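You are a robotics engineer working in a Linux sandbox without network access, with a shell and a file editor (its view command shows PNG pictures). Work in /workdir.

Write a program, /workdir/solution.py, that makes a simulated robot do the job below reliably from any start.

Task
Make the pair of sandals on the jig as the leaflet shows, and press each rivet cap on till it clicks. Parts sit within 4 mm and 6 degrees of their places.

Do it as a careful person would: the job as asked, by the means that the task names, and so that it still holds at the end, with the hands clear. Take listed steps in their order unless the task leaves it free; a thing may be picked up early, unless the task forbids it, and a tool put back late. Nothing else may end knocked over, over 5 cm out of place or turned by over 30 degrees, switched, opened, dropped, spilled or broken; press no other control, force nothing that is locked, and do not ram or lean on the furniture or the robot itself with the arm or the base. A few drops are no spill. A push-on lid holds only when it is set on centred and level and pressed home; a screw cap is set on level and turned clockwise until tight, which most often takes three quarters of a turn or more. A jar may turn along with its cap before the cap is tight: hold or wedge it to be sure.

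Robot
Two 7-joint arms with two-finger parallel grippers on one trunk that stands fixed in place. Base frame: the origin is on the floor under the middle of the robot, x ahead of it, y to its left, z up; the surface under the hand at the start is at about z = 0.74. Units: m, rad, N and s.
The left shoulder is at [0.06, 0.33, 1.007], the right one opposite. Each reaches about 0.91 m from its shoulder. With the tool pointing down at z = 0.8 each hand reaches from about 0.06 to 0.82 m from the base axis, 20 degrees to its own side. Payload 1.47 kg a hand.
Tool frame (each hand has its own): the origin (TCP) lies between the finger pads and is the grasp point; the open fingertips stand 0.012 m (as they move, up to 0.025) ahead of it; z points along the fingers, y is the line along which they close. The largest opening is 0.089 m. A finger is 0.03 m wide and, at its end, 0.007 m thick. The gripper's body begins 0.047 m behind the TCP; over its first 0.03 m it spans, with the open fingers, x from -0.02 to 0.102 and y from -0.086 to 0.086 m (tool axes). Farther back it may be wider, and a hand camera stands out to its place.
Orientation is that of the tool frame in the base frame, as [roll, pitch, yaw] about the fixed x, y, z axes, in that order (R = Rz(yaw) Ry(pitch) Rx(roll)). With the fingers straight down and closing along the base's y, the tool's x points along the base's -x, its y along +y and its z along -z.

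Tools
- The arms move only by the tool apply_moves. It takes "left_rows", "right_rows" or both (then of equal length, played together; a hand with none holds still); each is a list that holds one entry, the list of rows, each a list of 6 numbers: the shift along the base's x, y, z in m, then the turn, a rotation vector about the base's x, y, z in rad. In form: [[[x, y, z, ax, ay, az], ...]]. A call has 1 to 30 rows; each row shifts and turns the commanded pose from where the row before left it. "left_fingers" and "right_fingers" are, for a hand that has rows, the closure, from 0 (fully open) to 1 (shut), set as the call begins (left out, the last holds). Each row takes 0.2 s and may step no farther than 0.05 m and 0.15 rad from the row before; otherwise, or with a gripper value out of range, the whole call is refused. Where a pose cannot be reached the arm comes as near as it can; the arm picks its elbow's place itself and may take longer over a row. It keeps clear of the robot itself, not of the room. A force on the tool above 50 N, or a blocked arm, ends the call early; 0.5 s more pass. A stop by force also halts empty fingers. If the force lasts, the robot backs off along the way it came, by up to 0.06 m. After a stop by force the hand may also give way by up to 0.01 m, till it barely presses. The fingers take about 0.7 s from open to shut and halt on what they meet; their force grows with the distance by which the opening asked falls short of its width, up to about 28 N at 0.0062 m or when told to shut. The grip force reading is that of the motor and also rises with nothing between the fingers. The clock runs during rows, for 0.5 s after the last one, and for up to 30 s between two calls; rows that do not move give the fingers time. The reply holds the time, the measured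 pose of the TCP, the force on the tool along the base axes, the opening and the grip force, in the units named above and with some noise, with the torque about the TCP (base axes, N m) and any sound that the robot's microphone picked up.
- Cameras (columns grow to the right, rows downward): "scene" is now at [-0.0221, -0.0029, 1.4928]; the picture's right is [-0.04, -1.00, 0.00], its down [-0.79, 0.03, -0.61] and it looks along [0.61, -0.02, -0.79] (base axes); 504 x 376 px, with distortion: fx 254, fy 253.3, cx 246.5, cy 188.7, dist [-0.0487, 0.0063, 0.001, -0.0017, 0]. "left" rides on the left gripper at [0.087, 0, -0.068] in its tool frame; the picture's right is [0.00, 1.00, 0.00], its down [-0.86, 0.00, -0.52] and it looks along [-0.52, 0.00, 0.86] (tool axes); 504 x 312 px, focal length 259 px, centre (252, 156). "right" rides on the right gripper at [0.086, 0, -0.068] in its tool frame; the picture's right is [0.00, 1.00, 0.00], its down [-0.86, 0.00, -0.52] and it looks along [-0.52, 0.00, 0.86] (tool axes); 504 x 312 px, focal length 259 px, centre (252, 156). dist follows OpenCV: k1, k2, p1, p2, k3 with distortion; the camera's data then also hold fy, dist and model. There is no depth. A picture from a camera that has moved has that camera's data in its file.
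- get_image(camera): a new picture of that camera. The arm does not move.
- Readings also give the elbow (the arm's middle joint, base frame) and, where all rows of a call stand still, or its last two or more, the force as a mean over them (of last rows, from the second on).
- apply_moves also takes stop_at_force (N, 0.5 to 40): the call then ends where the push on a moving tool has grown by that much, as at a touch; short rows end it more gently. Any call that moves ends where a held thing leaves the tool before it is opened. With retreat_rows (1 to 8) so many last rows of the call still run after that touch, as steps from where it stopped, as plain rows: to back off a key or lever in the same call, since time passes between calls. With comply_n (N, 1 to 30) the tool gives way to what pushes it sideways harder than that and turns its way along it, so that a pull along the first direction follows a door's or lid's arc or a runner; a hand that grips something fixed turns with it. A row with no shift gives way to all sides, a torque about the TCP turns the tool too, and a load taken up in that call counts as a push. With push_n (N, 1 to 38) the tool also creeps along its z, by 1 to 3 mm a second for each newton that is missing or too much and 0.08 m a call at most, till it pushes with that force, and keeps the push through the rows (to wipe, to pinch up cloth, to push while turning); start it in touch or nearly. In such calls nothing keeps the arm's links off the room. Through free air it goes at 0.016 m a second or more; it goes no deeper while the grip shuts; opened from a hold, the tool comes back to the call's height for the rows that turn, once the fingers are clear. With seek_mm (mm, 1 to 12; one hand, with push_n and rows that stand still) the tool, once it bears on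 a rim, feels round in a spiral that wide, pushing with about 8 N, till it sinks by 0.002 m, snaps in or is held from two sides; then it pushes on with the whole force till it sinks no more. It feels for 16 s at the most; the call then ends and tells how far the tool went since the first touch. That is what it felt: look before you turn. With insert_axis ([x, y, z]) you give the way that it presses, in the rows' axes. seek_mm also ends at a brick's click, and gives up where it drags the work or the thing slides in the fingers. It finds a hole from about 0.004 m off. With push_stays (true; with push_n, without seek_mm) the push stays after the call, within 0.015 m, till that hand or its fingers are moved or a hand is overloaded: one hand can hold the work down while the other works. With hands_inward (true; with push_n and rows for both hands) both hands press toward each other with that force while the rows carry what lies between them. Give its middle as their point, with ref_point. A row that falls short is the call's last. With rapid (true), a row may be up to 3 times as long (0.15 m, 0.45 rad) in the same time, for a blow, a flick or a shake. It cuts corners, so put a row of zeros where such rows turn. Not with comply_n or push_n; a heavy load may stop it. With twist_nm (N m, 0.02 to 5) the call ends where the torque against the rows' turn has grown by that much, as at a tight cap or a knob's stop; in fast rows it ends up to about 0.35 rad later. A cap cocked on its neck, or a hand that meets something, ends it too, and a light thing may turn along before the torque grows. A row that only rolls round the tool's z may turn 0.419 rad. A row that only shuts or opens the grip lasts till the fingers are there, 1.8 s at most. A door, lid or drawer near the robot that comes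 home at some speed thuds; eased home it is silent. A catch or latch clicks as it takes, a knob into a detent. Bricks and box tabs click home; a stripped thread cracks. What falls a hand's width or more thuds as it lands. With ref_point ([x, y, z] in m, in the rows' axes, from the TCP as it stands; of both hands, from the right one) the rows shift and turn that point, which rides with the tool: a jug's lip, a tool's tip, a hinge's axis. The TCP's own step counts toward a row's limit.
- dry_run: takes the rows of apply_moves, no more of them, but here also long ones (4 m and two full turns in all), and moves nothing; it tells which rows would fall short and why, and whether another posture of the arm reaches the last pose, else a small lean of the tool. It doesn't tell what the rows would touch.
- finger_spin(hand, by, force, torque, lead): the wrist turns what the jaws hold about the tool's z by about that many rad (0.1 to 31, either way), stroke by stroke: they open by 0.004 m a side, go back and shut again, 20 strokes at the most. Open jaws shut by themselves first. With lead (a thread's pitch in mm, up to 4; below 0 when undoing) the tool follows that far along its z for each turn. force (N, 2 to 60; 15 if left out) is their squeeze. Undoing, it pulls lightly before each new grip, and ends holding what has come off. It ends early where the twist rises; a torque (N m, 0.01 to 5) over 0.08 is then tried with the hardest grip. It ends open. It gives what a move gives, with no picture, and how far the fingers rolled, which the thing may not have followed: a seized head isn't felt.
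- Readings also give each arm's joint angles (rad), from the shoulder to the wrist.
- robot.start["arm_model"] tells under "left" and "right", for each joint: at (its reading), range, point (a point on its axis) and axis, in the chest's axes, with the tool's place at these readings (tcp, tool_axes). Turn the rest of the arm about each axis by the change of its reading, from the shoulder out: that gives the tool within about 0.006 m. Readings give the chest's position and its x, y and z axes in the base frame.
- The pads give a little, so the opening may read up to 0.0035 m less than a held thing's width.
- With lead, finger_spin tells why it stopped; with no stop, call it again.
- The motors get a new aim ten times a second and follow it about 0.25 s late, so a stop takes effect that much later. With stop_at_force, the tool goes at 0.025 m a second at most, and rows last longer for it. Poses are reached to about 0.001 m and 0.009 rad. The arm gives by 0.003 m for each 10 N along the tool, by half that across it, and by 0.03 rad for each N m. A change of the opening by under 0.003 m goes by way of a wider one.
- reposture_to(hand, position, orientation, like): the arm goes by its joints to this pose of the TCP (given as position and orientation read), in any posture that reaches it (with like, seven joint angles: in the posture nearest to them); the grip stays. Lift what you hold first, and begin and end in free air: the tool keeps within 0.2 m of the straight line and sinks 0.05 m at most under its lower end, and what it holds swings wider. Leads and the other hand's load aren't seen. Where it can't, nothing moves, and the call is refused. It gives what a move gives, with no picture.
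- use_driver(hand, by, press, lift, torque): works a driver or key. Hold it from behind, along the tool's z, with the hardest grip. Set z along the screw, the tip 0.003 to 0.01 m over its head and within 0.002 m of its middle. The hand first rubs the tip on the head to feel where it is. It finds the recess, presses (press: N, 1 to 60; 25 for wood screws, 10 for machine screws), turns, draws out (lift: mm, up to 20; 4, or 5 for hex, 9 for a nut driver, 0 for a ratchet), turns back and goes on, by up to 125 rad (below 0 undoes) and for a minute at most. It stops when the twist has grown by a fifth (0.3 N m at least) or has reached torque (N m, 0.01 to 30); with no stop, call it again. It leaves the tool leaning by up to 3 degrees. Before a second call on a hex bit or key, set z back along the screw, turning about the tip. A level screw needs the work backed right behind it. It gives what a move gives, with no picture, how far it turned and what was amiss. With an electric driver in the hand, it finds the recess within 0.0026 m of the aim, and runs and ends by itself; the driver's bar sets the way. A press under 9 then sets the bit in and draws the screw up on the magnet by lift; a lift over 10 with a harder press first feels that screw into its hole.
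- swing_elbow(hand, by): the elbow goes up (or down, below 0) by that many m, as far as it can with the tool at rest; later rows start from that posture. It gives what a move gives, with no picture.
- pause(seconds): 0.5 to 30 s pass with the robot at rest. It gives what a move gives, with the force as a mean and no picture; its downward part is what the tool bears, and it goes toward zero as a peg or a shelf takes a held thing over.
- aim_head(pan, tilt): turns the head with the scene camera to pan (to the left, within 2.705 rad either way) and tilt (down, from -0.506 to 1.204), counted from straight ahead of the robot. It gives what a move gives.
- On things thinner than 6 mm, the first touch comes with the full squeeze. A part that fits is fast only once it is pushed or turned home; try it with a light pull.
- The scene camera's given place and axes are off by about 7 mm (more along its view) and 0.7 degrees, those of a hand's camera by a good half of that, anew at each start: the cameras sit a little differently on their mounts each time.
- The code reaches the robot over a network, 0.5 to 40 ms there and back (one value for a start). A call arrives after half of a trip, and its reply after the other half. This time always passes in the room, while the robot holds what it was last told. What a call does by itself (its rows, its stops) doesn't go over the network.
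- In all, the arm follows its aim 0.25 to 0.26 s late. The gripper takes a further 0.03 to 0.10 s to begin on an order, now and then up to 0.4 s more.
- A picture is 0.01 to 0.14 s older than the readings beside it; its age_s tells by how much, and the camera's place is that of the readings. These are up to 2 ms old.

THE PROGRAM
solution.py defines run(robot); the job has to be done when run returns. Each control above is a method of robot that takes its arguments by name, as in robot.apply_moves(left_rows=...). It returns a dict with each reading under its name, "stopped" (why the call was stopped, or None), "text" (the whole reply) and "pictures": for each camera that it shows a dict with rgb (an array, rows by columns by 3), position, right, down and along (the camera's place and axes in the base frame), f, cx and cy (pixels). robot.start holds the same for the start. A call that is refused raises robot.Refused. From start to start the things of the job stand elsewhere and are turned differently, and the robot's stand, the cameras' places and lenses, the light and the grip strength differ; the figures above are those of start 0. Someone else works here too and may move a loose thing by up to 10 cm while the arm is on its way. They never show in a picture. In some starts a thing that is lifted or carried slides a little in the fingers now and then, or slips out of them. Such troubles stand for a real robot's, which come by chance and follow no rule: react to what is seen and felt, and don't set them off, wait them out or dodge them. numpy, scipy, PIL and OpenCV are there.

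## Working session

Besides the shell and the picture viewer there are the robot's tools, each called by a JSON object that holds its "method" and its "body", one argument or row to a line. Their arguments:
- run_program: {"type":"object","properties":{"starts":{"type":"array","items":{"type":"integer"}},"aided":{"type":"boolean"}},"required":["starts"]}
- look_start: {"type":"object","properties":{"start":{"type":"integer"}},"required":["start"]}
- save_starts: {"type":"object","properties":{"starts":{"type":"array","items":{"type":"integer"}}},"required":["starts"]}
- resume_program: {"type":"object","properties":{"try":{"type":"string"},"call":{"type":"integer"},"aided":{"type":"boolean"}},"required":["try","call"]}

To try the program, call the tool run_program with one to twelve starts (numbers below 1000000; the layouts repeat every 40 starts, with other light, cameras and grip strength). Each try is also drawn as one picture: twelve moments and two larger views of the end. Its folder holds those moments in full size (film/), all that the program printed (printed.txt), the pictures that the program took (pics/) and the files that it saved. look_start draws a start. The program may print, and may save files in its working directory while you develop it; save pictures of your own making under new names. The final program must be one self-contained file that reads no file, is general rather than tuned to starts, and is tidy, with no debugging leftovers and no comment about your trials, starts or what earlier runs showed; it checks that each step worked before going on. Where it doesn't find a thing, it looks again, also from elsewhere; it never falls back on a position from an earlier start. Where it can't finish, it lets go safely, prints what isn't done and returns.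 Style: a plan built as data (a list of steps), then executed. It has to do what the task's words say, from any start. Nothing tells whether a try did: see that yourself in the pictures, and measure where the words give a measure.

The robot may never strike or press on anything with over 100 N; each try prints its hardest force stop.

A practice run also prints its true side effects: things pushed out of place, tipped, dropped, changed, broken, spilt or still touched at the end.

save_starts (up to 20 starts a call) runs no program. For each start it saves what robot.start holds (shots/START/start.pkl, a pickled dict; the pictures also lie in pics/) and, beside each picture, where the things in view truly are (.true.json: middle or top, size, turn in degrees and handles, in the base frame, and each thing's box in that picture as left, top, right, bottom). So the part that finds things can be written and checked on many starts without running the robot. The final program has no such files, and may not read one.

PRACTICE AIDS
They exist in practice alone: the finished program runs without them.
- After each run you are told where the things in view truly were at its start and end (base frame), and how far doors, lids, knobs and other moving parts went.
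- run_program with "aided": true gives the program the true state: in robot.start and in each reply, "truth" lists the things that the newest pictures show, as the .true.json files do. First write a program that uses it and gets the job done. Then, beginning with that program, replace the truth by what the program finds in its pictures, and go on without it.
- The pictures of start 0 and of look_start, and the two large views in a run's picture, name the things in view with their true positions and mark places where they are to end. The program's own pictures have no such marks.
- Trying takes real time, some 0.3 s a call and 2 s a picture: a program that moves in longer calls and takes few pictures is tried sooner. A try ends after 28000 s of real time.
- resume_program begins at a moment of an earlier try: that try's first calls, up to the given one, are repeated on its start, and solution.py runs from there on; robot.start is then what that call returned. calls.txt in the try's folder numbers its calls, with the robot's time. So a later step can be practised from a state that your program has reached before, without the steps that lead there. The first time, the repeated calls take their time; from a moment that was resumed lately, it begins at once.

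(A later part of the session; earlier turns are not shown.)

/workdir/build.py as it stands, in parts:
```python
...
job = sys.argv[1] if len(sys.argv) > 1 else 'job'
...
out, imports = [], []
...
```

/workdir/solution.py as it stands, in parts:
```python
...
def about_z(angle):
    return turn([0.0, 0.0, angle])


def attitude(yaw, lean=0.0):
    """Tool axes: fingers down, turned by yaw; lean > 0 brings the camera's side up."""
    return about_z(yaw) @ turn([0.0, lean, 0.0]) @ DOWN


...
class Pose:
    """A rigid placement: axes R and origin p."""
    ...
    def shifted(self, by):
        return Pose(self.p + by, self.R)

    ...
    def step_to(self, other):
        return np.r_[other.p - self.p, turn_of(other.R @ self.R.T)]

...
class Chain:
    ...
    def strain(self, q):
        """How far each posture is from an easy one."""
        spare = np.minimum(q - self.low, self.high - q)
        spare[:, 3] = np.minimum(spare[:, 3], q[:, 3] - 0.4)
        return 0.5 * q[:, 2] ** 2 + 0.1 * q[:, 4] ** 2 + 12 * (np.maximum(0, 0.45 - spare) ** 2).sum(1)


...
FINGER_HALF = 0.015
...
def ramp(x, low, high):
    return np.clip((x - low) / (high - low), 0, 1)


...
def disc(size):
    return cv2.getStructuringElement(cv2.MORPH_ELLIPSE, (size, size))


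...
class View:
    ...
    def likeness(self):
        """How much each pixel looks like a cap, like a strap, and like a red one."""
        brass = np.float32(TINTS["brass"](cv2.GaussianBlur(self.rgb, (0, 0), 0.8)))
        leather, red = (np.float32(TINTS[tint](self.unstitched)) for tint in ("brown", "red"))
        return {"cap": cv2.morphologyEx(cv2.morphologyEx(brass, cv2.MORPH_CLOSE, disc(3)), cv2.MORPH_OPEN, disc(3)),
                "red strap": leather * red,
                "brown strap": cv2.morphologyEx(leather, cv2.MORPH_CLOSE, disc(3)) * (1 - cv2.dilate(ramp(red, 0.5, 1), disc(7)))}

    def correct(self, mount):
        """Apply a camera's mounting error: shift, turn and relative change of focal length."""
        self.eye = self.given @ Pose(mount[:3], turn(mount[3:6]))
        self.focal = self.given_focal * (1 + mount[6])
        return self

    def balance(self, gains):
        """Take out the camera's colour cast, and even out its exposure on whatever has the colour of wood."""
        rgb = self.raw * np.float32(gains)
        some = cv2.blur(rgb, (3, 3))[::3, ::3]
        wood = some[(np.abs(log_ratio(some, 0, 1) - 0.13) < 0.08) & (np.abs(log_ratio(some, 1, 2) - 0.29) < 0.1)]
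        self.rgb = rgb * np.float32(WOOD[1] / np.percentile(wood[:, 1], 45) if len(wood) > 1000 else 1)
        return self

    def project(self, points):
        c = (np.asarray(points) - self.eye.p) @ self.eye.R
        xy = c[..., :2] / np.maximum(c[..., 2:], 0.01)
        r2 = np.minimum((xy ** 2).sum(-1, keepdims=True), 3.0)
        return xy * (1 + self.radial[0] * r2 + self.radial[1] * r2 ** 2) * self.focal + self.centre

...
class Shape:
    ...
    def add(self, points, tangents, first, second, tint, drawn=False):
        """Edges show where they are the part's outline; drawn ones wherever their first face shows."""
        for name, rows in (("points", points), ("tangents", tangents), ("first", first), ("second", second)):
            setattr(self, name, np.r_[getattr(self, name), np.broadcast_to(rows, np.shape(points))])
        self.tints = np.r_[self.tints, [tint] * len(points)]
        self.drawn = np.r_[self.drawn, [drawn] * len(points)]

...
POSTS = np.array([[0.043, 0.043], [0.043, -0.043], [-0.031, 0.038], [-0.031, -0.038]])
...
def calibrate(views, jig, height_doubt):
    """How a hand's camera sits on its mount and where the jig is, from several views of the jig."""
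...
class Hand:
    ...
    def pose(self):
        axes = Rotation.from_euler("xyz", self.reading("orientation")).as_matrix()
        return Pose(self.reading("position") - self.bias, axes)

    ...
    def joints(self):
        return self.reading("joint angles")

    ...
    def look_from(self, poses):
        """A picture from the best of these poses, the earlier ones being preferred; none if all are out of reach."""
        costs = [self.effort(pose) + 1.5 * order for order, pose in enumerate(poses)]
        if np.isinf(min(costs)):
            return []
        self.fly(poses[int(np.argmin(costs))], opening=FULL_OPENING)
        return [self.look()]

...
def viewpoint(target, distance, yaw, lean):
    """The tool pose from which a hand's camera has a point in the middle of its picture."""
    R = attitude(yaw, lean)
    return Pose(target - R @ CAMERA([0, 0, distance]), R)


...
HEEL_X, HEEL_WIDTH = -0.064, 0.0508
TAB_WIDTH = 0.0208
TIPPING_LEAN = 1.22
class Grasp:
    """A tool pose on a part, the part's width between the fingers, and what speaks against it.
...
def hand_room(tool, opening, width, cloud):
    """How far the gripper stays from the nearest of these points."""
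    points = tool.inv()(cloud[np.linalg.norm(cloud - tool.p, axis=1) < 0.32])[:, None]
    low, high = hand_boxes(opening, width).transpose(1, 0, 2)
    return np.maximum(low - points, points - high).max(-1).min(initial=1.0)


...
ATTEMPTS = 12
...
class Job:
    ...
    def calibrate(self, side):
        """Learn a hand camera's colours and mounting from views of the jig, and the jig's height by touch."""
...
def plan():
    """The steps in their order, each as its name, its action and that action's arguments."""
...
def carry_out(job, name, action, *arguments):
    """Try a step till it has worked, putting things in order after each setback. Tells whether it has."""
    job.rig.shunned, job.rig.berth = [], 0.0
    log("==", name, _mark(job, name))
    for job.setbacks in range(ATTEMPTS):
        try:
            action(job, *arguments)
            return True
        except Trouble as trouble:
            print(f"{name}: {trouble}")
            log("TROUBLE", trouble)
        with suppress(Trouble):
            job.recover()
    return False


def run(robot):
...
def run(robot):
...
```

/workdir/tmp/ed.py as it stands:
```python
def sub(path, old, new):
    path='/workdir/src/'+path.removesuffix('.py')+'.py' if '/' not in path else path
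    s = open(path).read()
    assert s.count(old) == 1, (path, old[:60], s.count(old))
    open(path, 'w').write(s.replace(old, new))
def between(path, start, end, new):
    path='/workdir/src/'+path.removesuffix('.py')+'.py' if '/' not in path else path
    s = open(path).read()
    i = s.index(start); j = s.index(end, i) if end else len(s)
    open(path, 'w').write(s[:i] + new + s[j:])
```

```bash
cd /workdir && sed -n '111,$p' src/find.py; sed -n 236,275p src/job.py
```

```text
    def covers(self, view, point):
        outline = cv2.convexHull(np.float32(view.project(self.pose(self.shape.corners))))
        return cv2.pointPolygonTest(outline, tuple(view.project(point)), False) > 0

    def same_as(self, other):
        reach = {"cap": 0.011, "strap": 0.04}.get(self.sort, 0.06)
        alike = self.kind == other.kind or (self.sort == other.sort and self.sort != "strap")
        return alike and np.linalg.norm(self.middle - other.middle) < reach


def is_upright(thing):
    return thing.pose.tilt < 0.75


def cap_lift(cap):
    """How high the middle of a cap is over what it rests on."""
    return CAP_WALL / 2 if is_upright(cap) else CAP_HEIGHT - CAP_WALL / 2 if cap.pose.tilt > 2.4 else CAP_RADIUS


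def rise_to_rest(cap, jig):
    """By how much a cap would have to rise to rest on the table, the board or the jig, whichever is nearest."""
    floors = jig.p[2] - np.array([0, JIG_HEIGHT, JIG_HEIGHT + BOARD_HEIGHT])
    return min(floors + cap_lift(cap) - cap.pose.p[2], key=abs)


def distinct(things):
    kept = []
    for thing in sorted(things, key=lambda thing: -thing.score):
        if not any(thing.same_as(other) for other in kept):
            kept.append(thing)
    return kept


def colour_map(view, kind):
    return view.likeness[kind] * view.clear


def patches(view, kind, jig, around, reach):
    """The patches of a kind's colour and size near a place: each as a point just over the table."""
    lift, least, most = (CAP_HEIGHT / 2, 5e-5, 3.5e-4) if kind == "cap" else (0.015, 1.5e-4, 6e-3)
    for darkest in (0, 110) if kind == "cap" else (0,):  # dark wood, such as the jig's side, has the hue of brass
        mask = np.uint8((colour_map(view, kind) > 0.45) & (view.rgb[..., 0] >= darkest))
        _, labels, stats, middles = cv2.connectedComponentsWithStats(cv2.morphologyEx(mask, cv2.MORPH_OPEN, disc(3)))
        cut = set(np.r_[labels[0], labels[:, 0], labels[:, -1]]) | {0}
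        for label in set(np.flatnonzero(stats[:, cv2.CC_STAT_AREA] > 15)) - cut:
            point = view.on_level(middles[label], jig.p[2] - JIG_HEIGHT + lift)
            point = view.on_level(middles[label], floor_under(jig, point) + lift)
            area = stats[label, cv2.CC_STAT_AREA] * (view.eye.inv()(point)[2] / view.focal[0]) ** 2
            if on_table(jig, point) and least < area < most and np.abs(point - around)[:2].max() < reach:
                yield point


def overlap(view, kind, pose):
    """The pixels of a part's silhouette that have its colour, and those that should or should not have it."""
    inside = SHAPES[kind].silhouette(view, pose)
    if not inside.any():
        return np.zeros(2)
    left, top, width, height = cv2.boundingRect(inside)
    box = np.s_[max(top - 5, 0):top + height + 5, max(left - 5, 0):left + width + 5]
    inside, likeness = inside[box], colour_map(view, kind)[box]
    around = cv2.dilate(inside, np.ones((9, 9))) - inside
    return np.array([(likeness * inside).sum(), (inside * view.clear[box]).sum() + (likeness * around).sum()])


def fitted(kind, views, guess, reaches=(7, 4, 3, 2, 2)):
    """Fit a part to the views from a guess. One view alone leaves its height close to the guess."""
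    shape, sort = SHAPES[kind], kind.split()[-1]
    depth = 0.004 if len(views) > 1 else 0.0003 if sort == "cap" else 0.002
    tilt = {"cap": 0.02, "strap": 0.15}.get(sort, 0.05)
    pose, score = fit_pose(views, shape, guess, np.r_[0.005, 0.005, depth, tilt, tilt, 0.2], reaches)
    if sort in ("cap", "strap"):
        agreed, total = sum(overlap(view, kind, pose) for view in views)
        score = np.sqrt(score * agreed / (total + 10))
    if sort == "strap":
        score *= 1 - 0.3 * ramp(min(pose.tilt - 0.4, abs(pose.tilt - np.pi / 2)), 0.12, 0.4)
    shown = np.any([view.shows(view.project(pose(shape.points))) for view in views], 0).mean()
    return Thing(kind, pose, float(score * ramp(shown, 0.2, 0.75)))


def agreement(thing, view):
    """How well one view shows a part where it is thought to be, from 0 to 1."""
    index, found, normals, weights = match_edges(view, thing.shape, thing.pose, 2)
    misses = ((view.project(thing.pose(thing.shape.points[index])) - found) * normals).sum(1)
    return float(np.sum(weights * ramp(np.abs(misses), 2.2, 1.2)) / max(len(index), 10))


def flat_guesses(kind, views, jig, around, reach):
    """For each place where the outline fits, the heights at which the part may lie there."""
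    top = TopView(views, around - reach - 0.1, [2 * reach + 0.2] * 2, jig.p[2] - JIG_HEIGHT + 0.01, 0.0035)
    for pose in top.search(SHAPES[kind], "black" if "sole" in kind else "cream", np.radians(np.arange(0, 360, 4))):
        sight = pose.p - views[-1].eye.p
        rise = round(float(floor_under(jig, pose.p) - jig.p[2] + JIG_HEIGHT), 4)
        rises = [rise] + [rise + SOLE_HEIGHT] * (rise > 0 and "footbed" in kind) + [0.0] * (rise < 0)
        if on_table(jig, pose.p):
            yield [pose.shifted(sight * rise / sight[2]) for rise in rises]


def strap_guesses(kind, views, jig, point):
    """The ways of standing, leaning or lying whose outlines best cover the leather round a point."""
    view, shape = views[-1], SHAPES[kind]
    evidence = np.float32(2 * colour_map(view, kind) - view.clear)
    slack, guesses = int(0.035 * view.focal[0] / np.linalg.norm(point - view.eye.p)), []
    padded = np.pad(evidence, slack)
    for lean, count in ((0.0, 18), (0.4, 36), (np.pi / 2, 36)):
        trials = []
        for yaw in np.radians(10) * np.arange(count):
            R = about_z(yaw) @ turn([0, lean, 0])
            pose = Pose(point - R @ shape.middle, R)
            pose = pose.raised(floor_under(jig, point) - pose(shape.corners)[:, 2].min())
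            inside = shape.silhouette(view, pose)
            left, top, width, height = cv2.boundingRect(inside)
            if width:
                cover = cv2.matchTemplate(padded[top:top + height + 2 * slack, left:left + width + 2 * slack],
                                          np.float32(inside[top:top + height, left:left + width]), cv2.TM_CCORR)
                _, score, _, shift = cv2.minMaxLoc(cover)
                middle = pose(shape.middle)
                moved = view.on_level(view.project(middle) + shift - slack, middle[2])
                trials.append((score, pose.shifted(moved - middle)))
        guesses += [pose for _, pose in sorted(trials, key=lambda trial: -trial[0])[:2]]
    return guesses


def cap_at(views, jig, point):
    """The cap at a point. Standing and lying look much alike, so the height on which the views agree counts too."""
    pixel = views[-1].project(point)
    line = np.array([views[-1].on_level(pixel, z) for z in jig.p[2] + np.arange(-0.028, 0.04, 0.001)])
    agreed = sum(view.sample(cv2.blur(colour_map(view, "cap"), (19, 19)), view.project(line)) for view in views[:-1])
    point = line[(agreed - 3 * np.abs(line[:, 2] - point[2])).argmax()]
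    lying = [Pose(point, about_z(yaw) @ turn([0, np.pi / 2, 0])) for yaw in np.radians(np.arange(0, 180, 20))]
    lying.sort(key=lambda pose: -np.divide(*sum(overlap(each, "cap", pose) + [0, 1] for each in views)))

    def merit(cap):
        afloat = min(abs(rise_to_rest(cap, jig)), 0.004) if len(views) > 1 else 0.0
        return cap.score - 30 * afloat - 0.02 * is_upright(cap)  # a lying cap's shadow rounds its outline

    return max((fitted("cap", views, pose) for pose in [Pose(point)] + lying[:2]), key=merit)


def best_fit(kind, views, guesses):
    """The best fit from any of the guesses. A middling one may be caught on wrong edges, so it is shaken."""
    best = max((fitted(kind, views, pose) for pose in guesses), key=lambda thing: thing.score)
    if 0.4 < best.score < (0.75 if best.sort == "strap" else 0.85):
        sight = unit(best.middle - views[-1].eye.p)
        shakes = np.r_[np.c_[np.zeros((2, 3)), 0.12 * np.eye(3)[:2]], [np.r_[0.007 * sight, 0, 0, 0]]]
        shaken = [fitted(kind, views, best.pose.nudged(shake), (4, 3, 2, 2)) for shake in np.r_[shakes, -shakes]]
        best = max([best] + shaken, key=lambda thing: thing.score)
    return best


def find(kind, views, jig, around, reach, known=()):
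    """The parts of a kind near a place, the surest first. The last view leads, the others bear it out."""
    sort, things = kind.split()[-1], []
    if sort in ("sole", "footbed"):
        things = [best_fit(kind, views, group) for group in flat_guesses(kind, views, jig, around, reach)]
        return distinct(thing for thing in things if thing.score > 0.55)
    for point in patches(views[-1], kind, jig, around, reach):
        if not any(thing.covers(views[-1], point) for thing in [*known, *things] if thing.score > 0.55):
            others = [view for view in views[:-1] if view.shows(view.project([point]))[0]]
            others.sort(key=lambda view: -np.linalg.norm(view.eye.p - point))
            some = others[-2:] + views[-1:]
            if sort == "cap":
                things.append(cap_at(some, jig, point))
            elif guesses := strap_guesses(kind, some, jig, point):
                things.append(best_fit(kind, some, guesses))
    return distinct(thing for thing in things if thing.score > (0.3 if sort == "cap" else 0.42))
        return hand.look()

    def approach(self, thing, seats):
        """Look at a thing from above and from over its grasp till both views agree; it may be moved meanwhile."""
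        top, confirmed = None, False
        for _ in range(10):
            move = self.choose(thing, seats)
            if top is None:
                top = self.overlook(thing, move)
                thing, confirmed = self.find_again(thing, [top])
                continue
            if move is None:
                raise Trouble(f"no hand can take the {thing.kind} where it lies")
            step = move.hand.aim.step_to(self.hover(move))
            if confirmed and np.linalg.norm(step[:3]) < 0.02 and np.linalg.norm(step[3:]) < 0.45:
                return move
            move.hand.other.park(move.grasp.tool, move.goal)
            move.hand.reach(self.hover(move), opening=max(move.grasp.opening, 0.04))
            thing, confirmed = self.find_again(thing, [top, move.hand.look()])
            top = top if confirmed else None
        raise Trouble(f"the {thing.kind} is not seen clearly")

    def find_again(self, thing, views):
        """The thing in the last view, and whether the view before bears that out."""
        def nearest(some, reach):
            unmoved = cap_at(some, self.rig.jig, thing.middle) if thing.sort == "cap" else best_fit(
                thing.kind, some, [thing.pose])
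            seen = distinct(self.loose_in(thing.kind, some, thing.middle, reach) + [unmoved])
            others = [other for other in self.loose if other is not thing]
            seen = [each for each in seen if each.score > 0.4 and (
                each.same_as(thing) or not any(each.same_as(other) and each.kind == other.kind for other in others))]
            return min(seen, key=lambda each: np.linalg.norm(each.middle - thing.middle), default=None)

        both = nearest(views, 0.04) if len(views) > 1 else None
        confirmed = both is not None and all(agreement(both, view) > 0.5 for view in views)
        seen = both if confirmed else nearest(views[-1:], 0.15)
        self.loose.remove(thing)
        if seen is None:
            raise Trouble(f"the {thing.kind} is no longer where it was")
        if seen.sort == "cap":
```

```bash
cd /workdir && cp -r src src_ctx9 && python3 build.py grip,job && awk 'length>120{print FILENAME": "FNR": "$0}' src/{kin,see,parts,find,arm,grip,job}.py | grep -v ' log(' ; python3 -m pyflakes solution.py 2>&1 | head; cat > tmp/unused.py <<'E'
import ast,re,collections
s=open('/workdir/solution.py').read()
t=ast.parse(s)
names=set()
for n in ast.walk(t):
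    if isinstance(n,(ast.FunctionDef,ast.ClassDef)): names.add(n.name)
    elif isinstance(n,ast.Name) and isinstance(n.ctx,ast.Store): names.add(n.id)
    elif isinstance(n,ast.Attribute) and isinstance(n.ctx,ast.Store): names.add(n.attr)
    elif isinstance(n,ast.arg): names.add(n.arg)
    elif isinstance(n,ast.alias): names.add(n.asname or n.name)
for n in sorted(names):
    if len(re.findall(r'\b'+re.escape(n)+r'\b',s))<2: print('once',n)
for f in ast.walk(t):
    if isinstance(f,ast.FunctionDef):
        st={n.id for n in ast.walk(f) if isinstance(n,ast.Name) and isinstance(n.ctx,ast.Store)}|{a.arg for a in f.args.args}
        ld={n.id for n in ast.walk(f) if isinstance(n,ast.Name) and isinstance(n.ctx,ast.Load)}
        if st-ld-{'_','self'}: print(f.name,st-ld-{'_','self'})
E
python3 tmp/unused.py
```

```text
1869 lines
src/see.py: 70:                 "brown strap": cv2.morphologyEx(leather, cv2.MORPH_CLOSE, disc(3)) * (1 - cv2.dilate(ramp(red, 0.5, 1), disc(7)))}
src/arm.py: 133:         """The postures at the first pose whose swivel is clear of the furniture at all, with what speaks against each."""
src/arm.py: 185:         for stop in stops + [Pose(place, attitude(yaw)) for place, yaw in product(places, (np.pi, np.pi / 2, -np.pi / 2))]:
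src/arm.py: 242:         places = [Pose([x, aside, self.rig.jig.p[2] + height], attitude(np.pi)) for x, height in ((0.3, 0.24), (0.66, 0.3))]
src/grip.py: 28:     by_heel = [Grasp(thing.pose, [HEEL_X - 0.015 * max(lean * np.cos(yaw), 0), 0, corner + FINGER_HALF * np.sin(abs(lean))],
src/grip.py: 31:     by_waist = [Grasp(thing.pose, [0.002, sign * 0.0035, 0.002], attitude(yaw), 0.061, 2.0, "shift") for yaw in (0, np.pi)]
src/grip.py: 36:         by_tabs.append(Grasp(thing.pose, [-0.031, sign * corner, 0.002] + FINGER_HALF * axes[:, 0], axes, TAB_WIDTH, 6.5, "shift"))
src/grip.py: 59:     by_crown = [Grasp(part, [0.003 - width / 2, 0, height - (0.0027 + sag) / 2], lying @ attitude(yaw), 0.0027 + sag, 8.0, "shift")
src/grip.py: 78:         best = [Grasp(part, [0.002 - CAP_RADIUS, 0, FINGER_HALF - 0.004], attitude(0, np.pi / 2), width, cost, "tip", play)
src/grip.py: 80:     for yaw, (inset, lean, cost) in product(yaws, ((0.006, 0, 8.0), (0.003, 0, 9.0), (0.003, 0.25, 8.5), (0.003, 0.5, 8.7))):
src/job.py: 60:         _, seen, share = calibrate([view.balance(hand.gains).correct(np.zeros(7)) for view in views], self.rig.jig, 0.02)
src/job.py: 87:                 views += hand.look_from([Pose(place, attitude(np.pi + sign * yaw, lean + more)) for more in (0, -0.2, 0.2)])
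src/job.py: 102:             posts = [views[-1].project(sole.pose(np.c_[POSTS, np.full(4, z)])) for sole in soles for z in (0.018, 0.028)]
src/job.py: 185:         shoulders = sorted((each.chain.points[0, :2] for each in self.hands.values()), key=lambda p: np.linalg.norm(p - seat[:2]))
src/job.py: 200:         clear = (way for way in sorted(ways, key=lambda way: way[0]) if hand_room(way[1], grasp.opening, grasp.width, cloud) > 0.004)
src/job.py: 220:             pose = viewpoint(thing.middle, nearest + more, yaw, lean).shifted(about_z(yaw) @ [0.13 * (0.45 - lean), 0, 0])
src/job.py: 337:         if np.linalg.norm(hand.pose.step_to(path[-1])) > 0.02 or hand.chain.strain(hand.joints[None])[0] > cost.min() + 1.5:
python3.13: No module named pyflakes
once __call__
once __matmul__
```

```bash
cd /workdir && cat > src/head.txt <<'E'
"""Make the pair of sandals on the jig in the leaflet's order, and press each rivet cap on till it clicks.

plan() lists the steps and run() carries them out. The jig is found with the head camera and serves to calibrate the
hand cameras. Each part is then found by fitting its edges to pictures, looked at again just before it is taken,
measured in the fingers, lowered onto its seat by touch and checked there. After a setback the step begins anew.
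"""
E
cat > tmp/e.py <<'E'
from ed import *
sub('see','''        return {"cap": cv2.morphologyEx(cv2.morphologyEx(brass, cv2.MORPH_CLOSE, disc(3)), cv2.MORPH_OPEN, disc(3)),''','''        near_red = cv2.dilate(ramp(red, 0.5, 1), disc(7))
        return {"cap": cv2.morphologyEx(cv2.morphologyEx(brass, cv2.MORPH_CLOSE, disc(3)), cv2.MORPH_OPEN, disc(3)),''')
sub('see','''(1 - cv2.dilate(ramp(red, 0.5, 1), disc(7)))}''','''(1 - near_red)}''')
sub('arm','''"""The postures at the first pose whose swivel is clear of the furniture at all, with what speaks against each."""''','''"""The postures at the first pose whose swivel is clear of the furniture at every pose, and their costs."""''')
sub('arm','''        for stop in stops + [Pose(place, attitude(yaw)) for place, yaw in product(places, (np.pi, np.pi / 2, -np.pi / 2))]:
''','''        stops += [Pose(place, attitude(yaw)) for place, yaw in product(places, (np.pi, np.pi / 2, -np.pi / 2))]
        for stop in stops:
''')
sub('arm','''        places = [Pose([x, aside, self.rig.jig.p[2] + height], attitude(np.pi)) for x, height in ((0.3, 0.24), (0.66, 0.3))]''','''        places = [Pose([x, aside, self.rig.jig.p[2] + z], attitude(np.pi)) for x, z in ((0.3, 0.24), (0.66, 0.3))]''')
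sub('grip','''    by_heel = [Grasp(thing.pose, [HEEL_X - 0.015 * max(lean * np.cos(yaw), 0), 0, corner + FINGER_HALF * np.sin(abs(lean))],
                     attitude(yaw, lean), HEEL_WIDTH, cost + 10 * abs(lean), use)
               for yaw, cost in ((np.pi, 0.0), (0.0, 0.8)) for lean, corner, use in leans]
    by_waist = [Grasp(thing.pose, [0.002, sign * 0.0035, 0.002], attitude(yaw), 0.061, 2.0, "shift") for yaw in (0, np.pi)]
''','''    by_heel = []
    for (yaw, cost), (lean, corner, use) in product(((np.pi, 0.0), (0.0, 0.8)), leans):
        tip = [HEEL_X - 0.015 * max(lean * np.cos(yaw), 0), 0, corner + FINGER_HALF * np.sin(abs(lean))]
        by_heel.append(Grasp(thing.pose, tip, attitude(yaw, lean), HEEL_WIDTH, cost + 10 * abs(lean), use))
    by_waist = [Grasp(thing.pose, [0.002, sign * 0.0035, 0.002], attitude(yaw), WAIST_WIDTH, 2.0, "shift")
                for yaw in (0, np.pi)]
''')
sub('grip','''TAB_WIDTH = 0.0208''','''WAIST_WIDTH, TAB_WIDTH = 0.061, 0.0208''')
sub('grip','''        by_tabs.append(Grasp(thing.pose, [-0.031, sign * corner, 0.002] + FINGER_HALF * axes[:, 0], axes, TAB_WIDTH, 6.5, "shift"))''','''        tip = [-0.031, sign * corner, 0.002] + FINGER_HALF * axes[:, 0]
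        by_tabs.append(Grasp(thing.pose, tip, axes, TAB_WIDTH, 6.5, "shift"))''')
sub('grip','''lying @ attitude(yaw), 0.0027 + sag, 8.0, "shift")
                for yaw in''','''lying @ attitude(yaw),
                      0.0027 + sag, 8.0, "shift") for yaw in''')
sub('grip','''attitude(0, np.pi / 2), width, cost, "tip", play)
                for play, cost in''','''attitude(0, np.pi / 2), width, cost,
                      "tip", play) for play, cost in''')
sub('grip','''    for yaw, (inset, lean, cost) in product(yaws, ((0.006, 0, 8.0), (0.003, 0, 9.0), (0.003, 0.25, 8.5), (0.003, 0.5, 8.7))):''','''    by_corner = ((0.006, 0, 8.0), (0.003, 0, 9.0), (0.003, 0.25, 8.5), (0.003, 0.5, 8.7))
    for yaw, (inset, lean, cost) in product(yaws, by_corner):''')
sub('job','''        _, seen, share = calibrate([view.balance(hand.gains).correct(np.zeros(7)) for view in views], self.rig.jig, 0.02)''','''        views = [view.balance(hand.gains).correct(np.zeros(7)) for view in views]
        _, seen, share = calibrate(views, self.rig.jig, 0.02)''')
sub('job','''                views += hand.look_from([Pose(place, attitude(np.pi + sign * yaw, lean + more)) for more in (0, -0.2, 0.2)])''','''                views += hand.look_from([Pose(place, attitude(np.pi + sign * yaw, lean + more))
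                                         for more in (0, -0.2, 0.2)])''')
sub('job','''            posts = [views[-1].project(sole.pose(np.c_[POSTS, np.full(4, z)])) for sole in soles for z in (0.018, 0.028)]''','''            posts = [views[-1].project(sole.pose(np.c_[POSTS, np.full(4, z)]))
                     for sole in soles for z in (0.018, 0.028)]''')
sub('job','''        shoulders = sorted((each.chain.points[0, :2] for each in self.hands.values()), key=lambda p: np.linalg.norm(p - seat[:2]))''','''        shoulders = sorted((each.chain.points[0, :2] for each in self.hands.values()),
                           key=lambda shoulder: np.linalg.norm(shoulder - seat[:2]))''')
sub('job','''        clear = (way for way in sorted(ways, key=lambda way: way[0]) if hand_room(way[1], grasp.opening, grasp.width, cloud) > 0.004)''','''        ways.sort(key=lambda way: way[0])
        clear = (way for way in ways if hand_room(way[1], grasp.opening, grasp.width, cloud) > 0.004)''')
sub('job','''            pose = viewpoint(thing.middle, nearest + more, yaw, lean).shifted(about_z(yaw) @ [0.13 * (0.45 - lean), 0, 0])''','''            pose = viewpoint(thing.middle + about_z(yaw) @ [0.13 * (0.45 - lean), 0, 0], nearest + more, yaw, lean)''')
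sub('job','''        if np.linalg.norm(hand.pose.step_to(path[-1])) > 0.02 or hand.chain.strain(hand.joints[None])[0] > cost.min() + 1.5:''','''        strained = hand.chain.strain(hand.joints[None])[0] > cost.min() + 1.5
        if strained or np.linalg.norm(hand.pose.step_to(path[-1])) > 0.02:''')
sub('job','''    for job.setbacks in range(ATTEMPTS):
        try:''','''    for attempt in range(ATTEMPTS):
        job.setbacks = attempt
        try:''')
E
python3 tmp/e.py && python3 build.py grip,job && awk 'length>120' solution.py; head -22 solution.py; python3 build.py grip,job dev
```

```text
1888 lines
"""Make the pair of sandals on the jig in the leaflet's order, and press each rivet cap on till it clicks.

plan() lists the steps and run() carries them out. The jig is found with the head camera and serves to calibrate the
hand cameras. Each part is then found by fitting its edges to pictures, looked at again just before it is taken,
measured in the fingers, lowered onto its seat by touch and checked there. After a setback the step begins anew.
"""
from contextlib import suppress
from functools import cached_property
from itertools import dropwhile, islice, permutations, product

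import cv2
import numpy as np
from scipy import fft
from scipy.ndimage import maximum_filter1d
from scipy.spatial import cKDTree
from scipy.spatial.transform import Rotation

UP = np.array([0.0, 0.0, 1.0])
DOWN = np.diag([-1.0, 1.0, -1.0])


def turn(vector):
2034 lines
```

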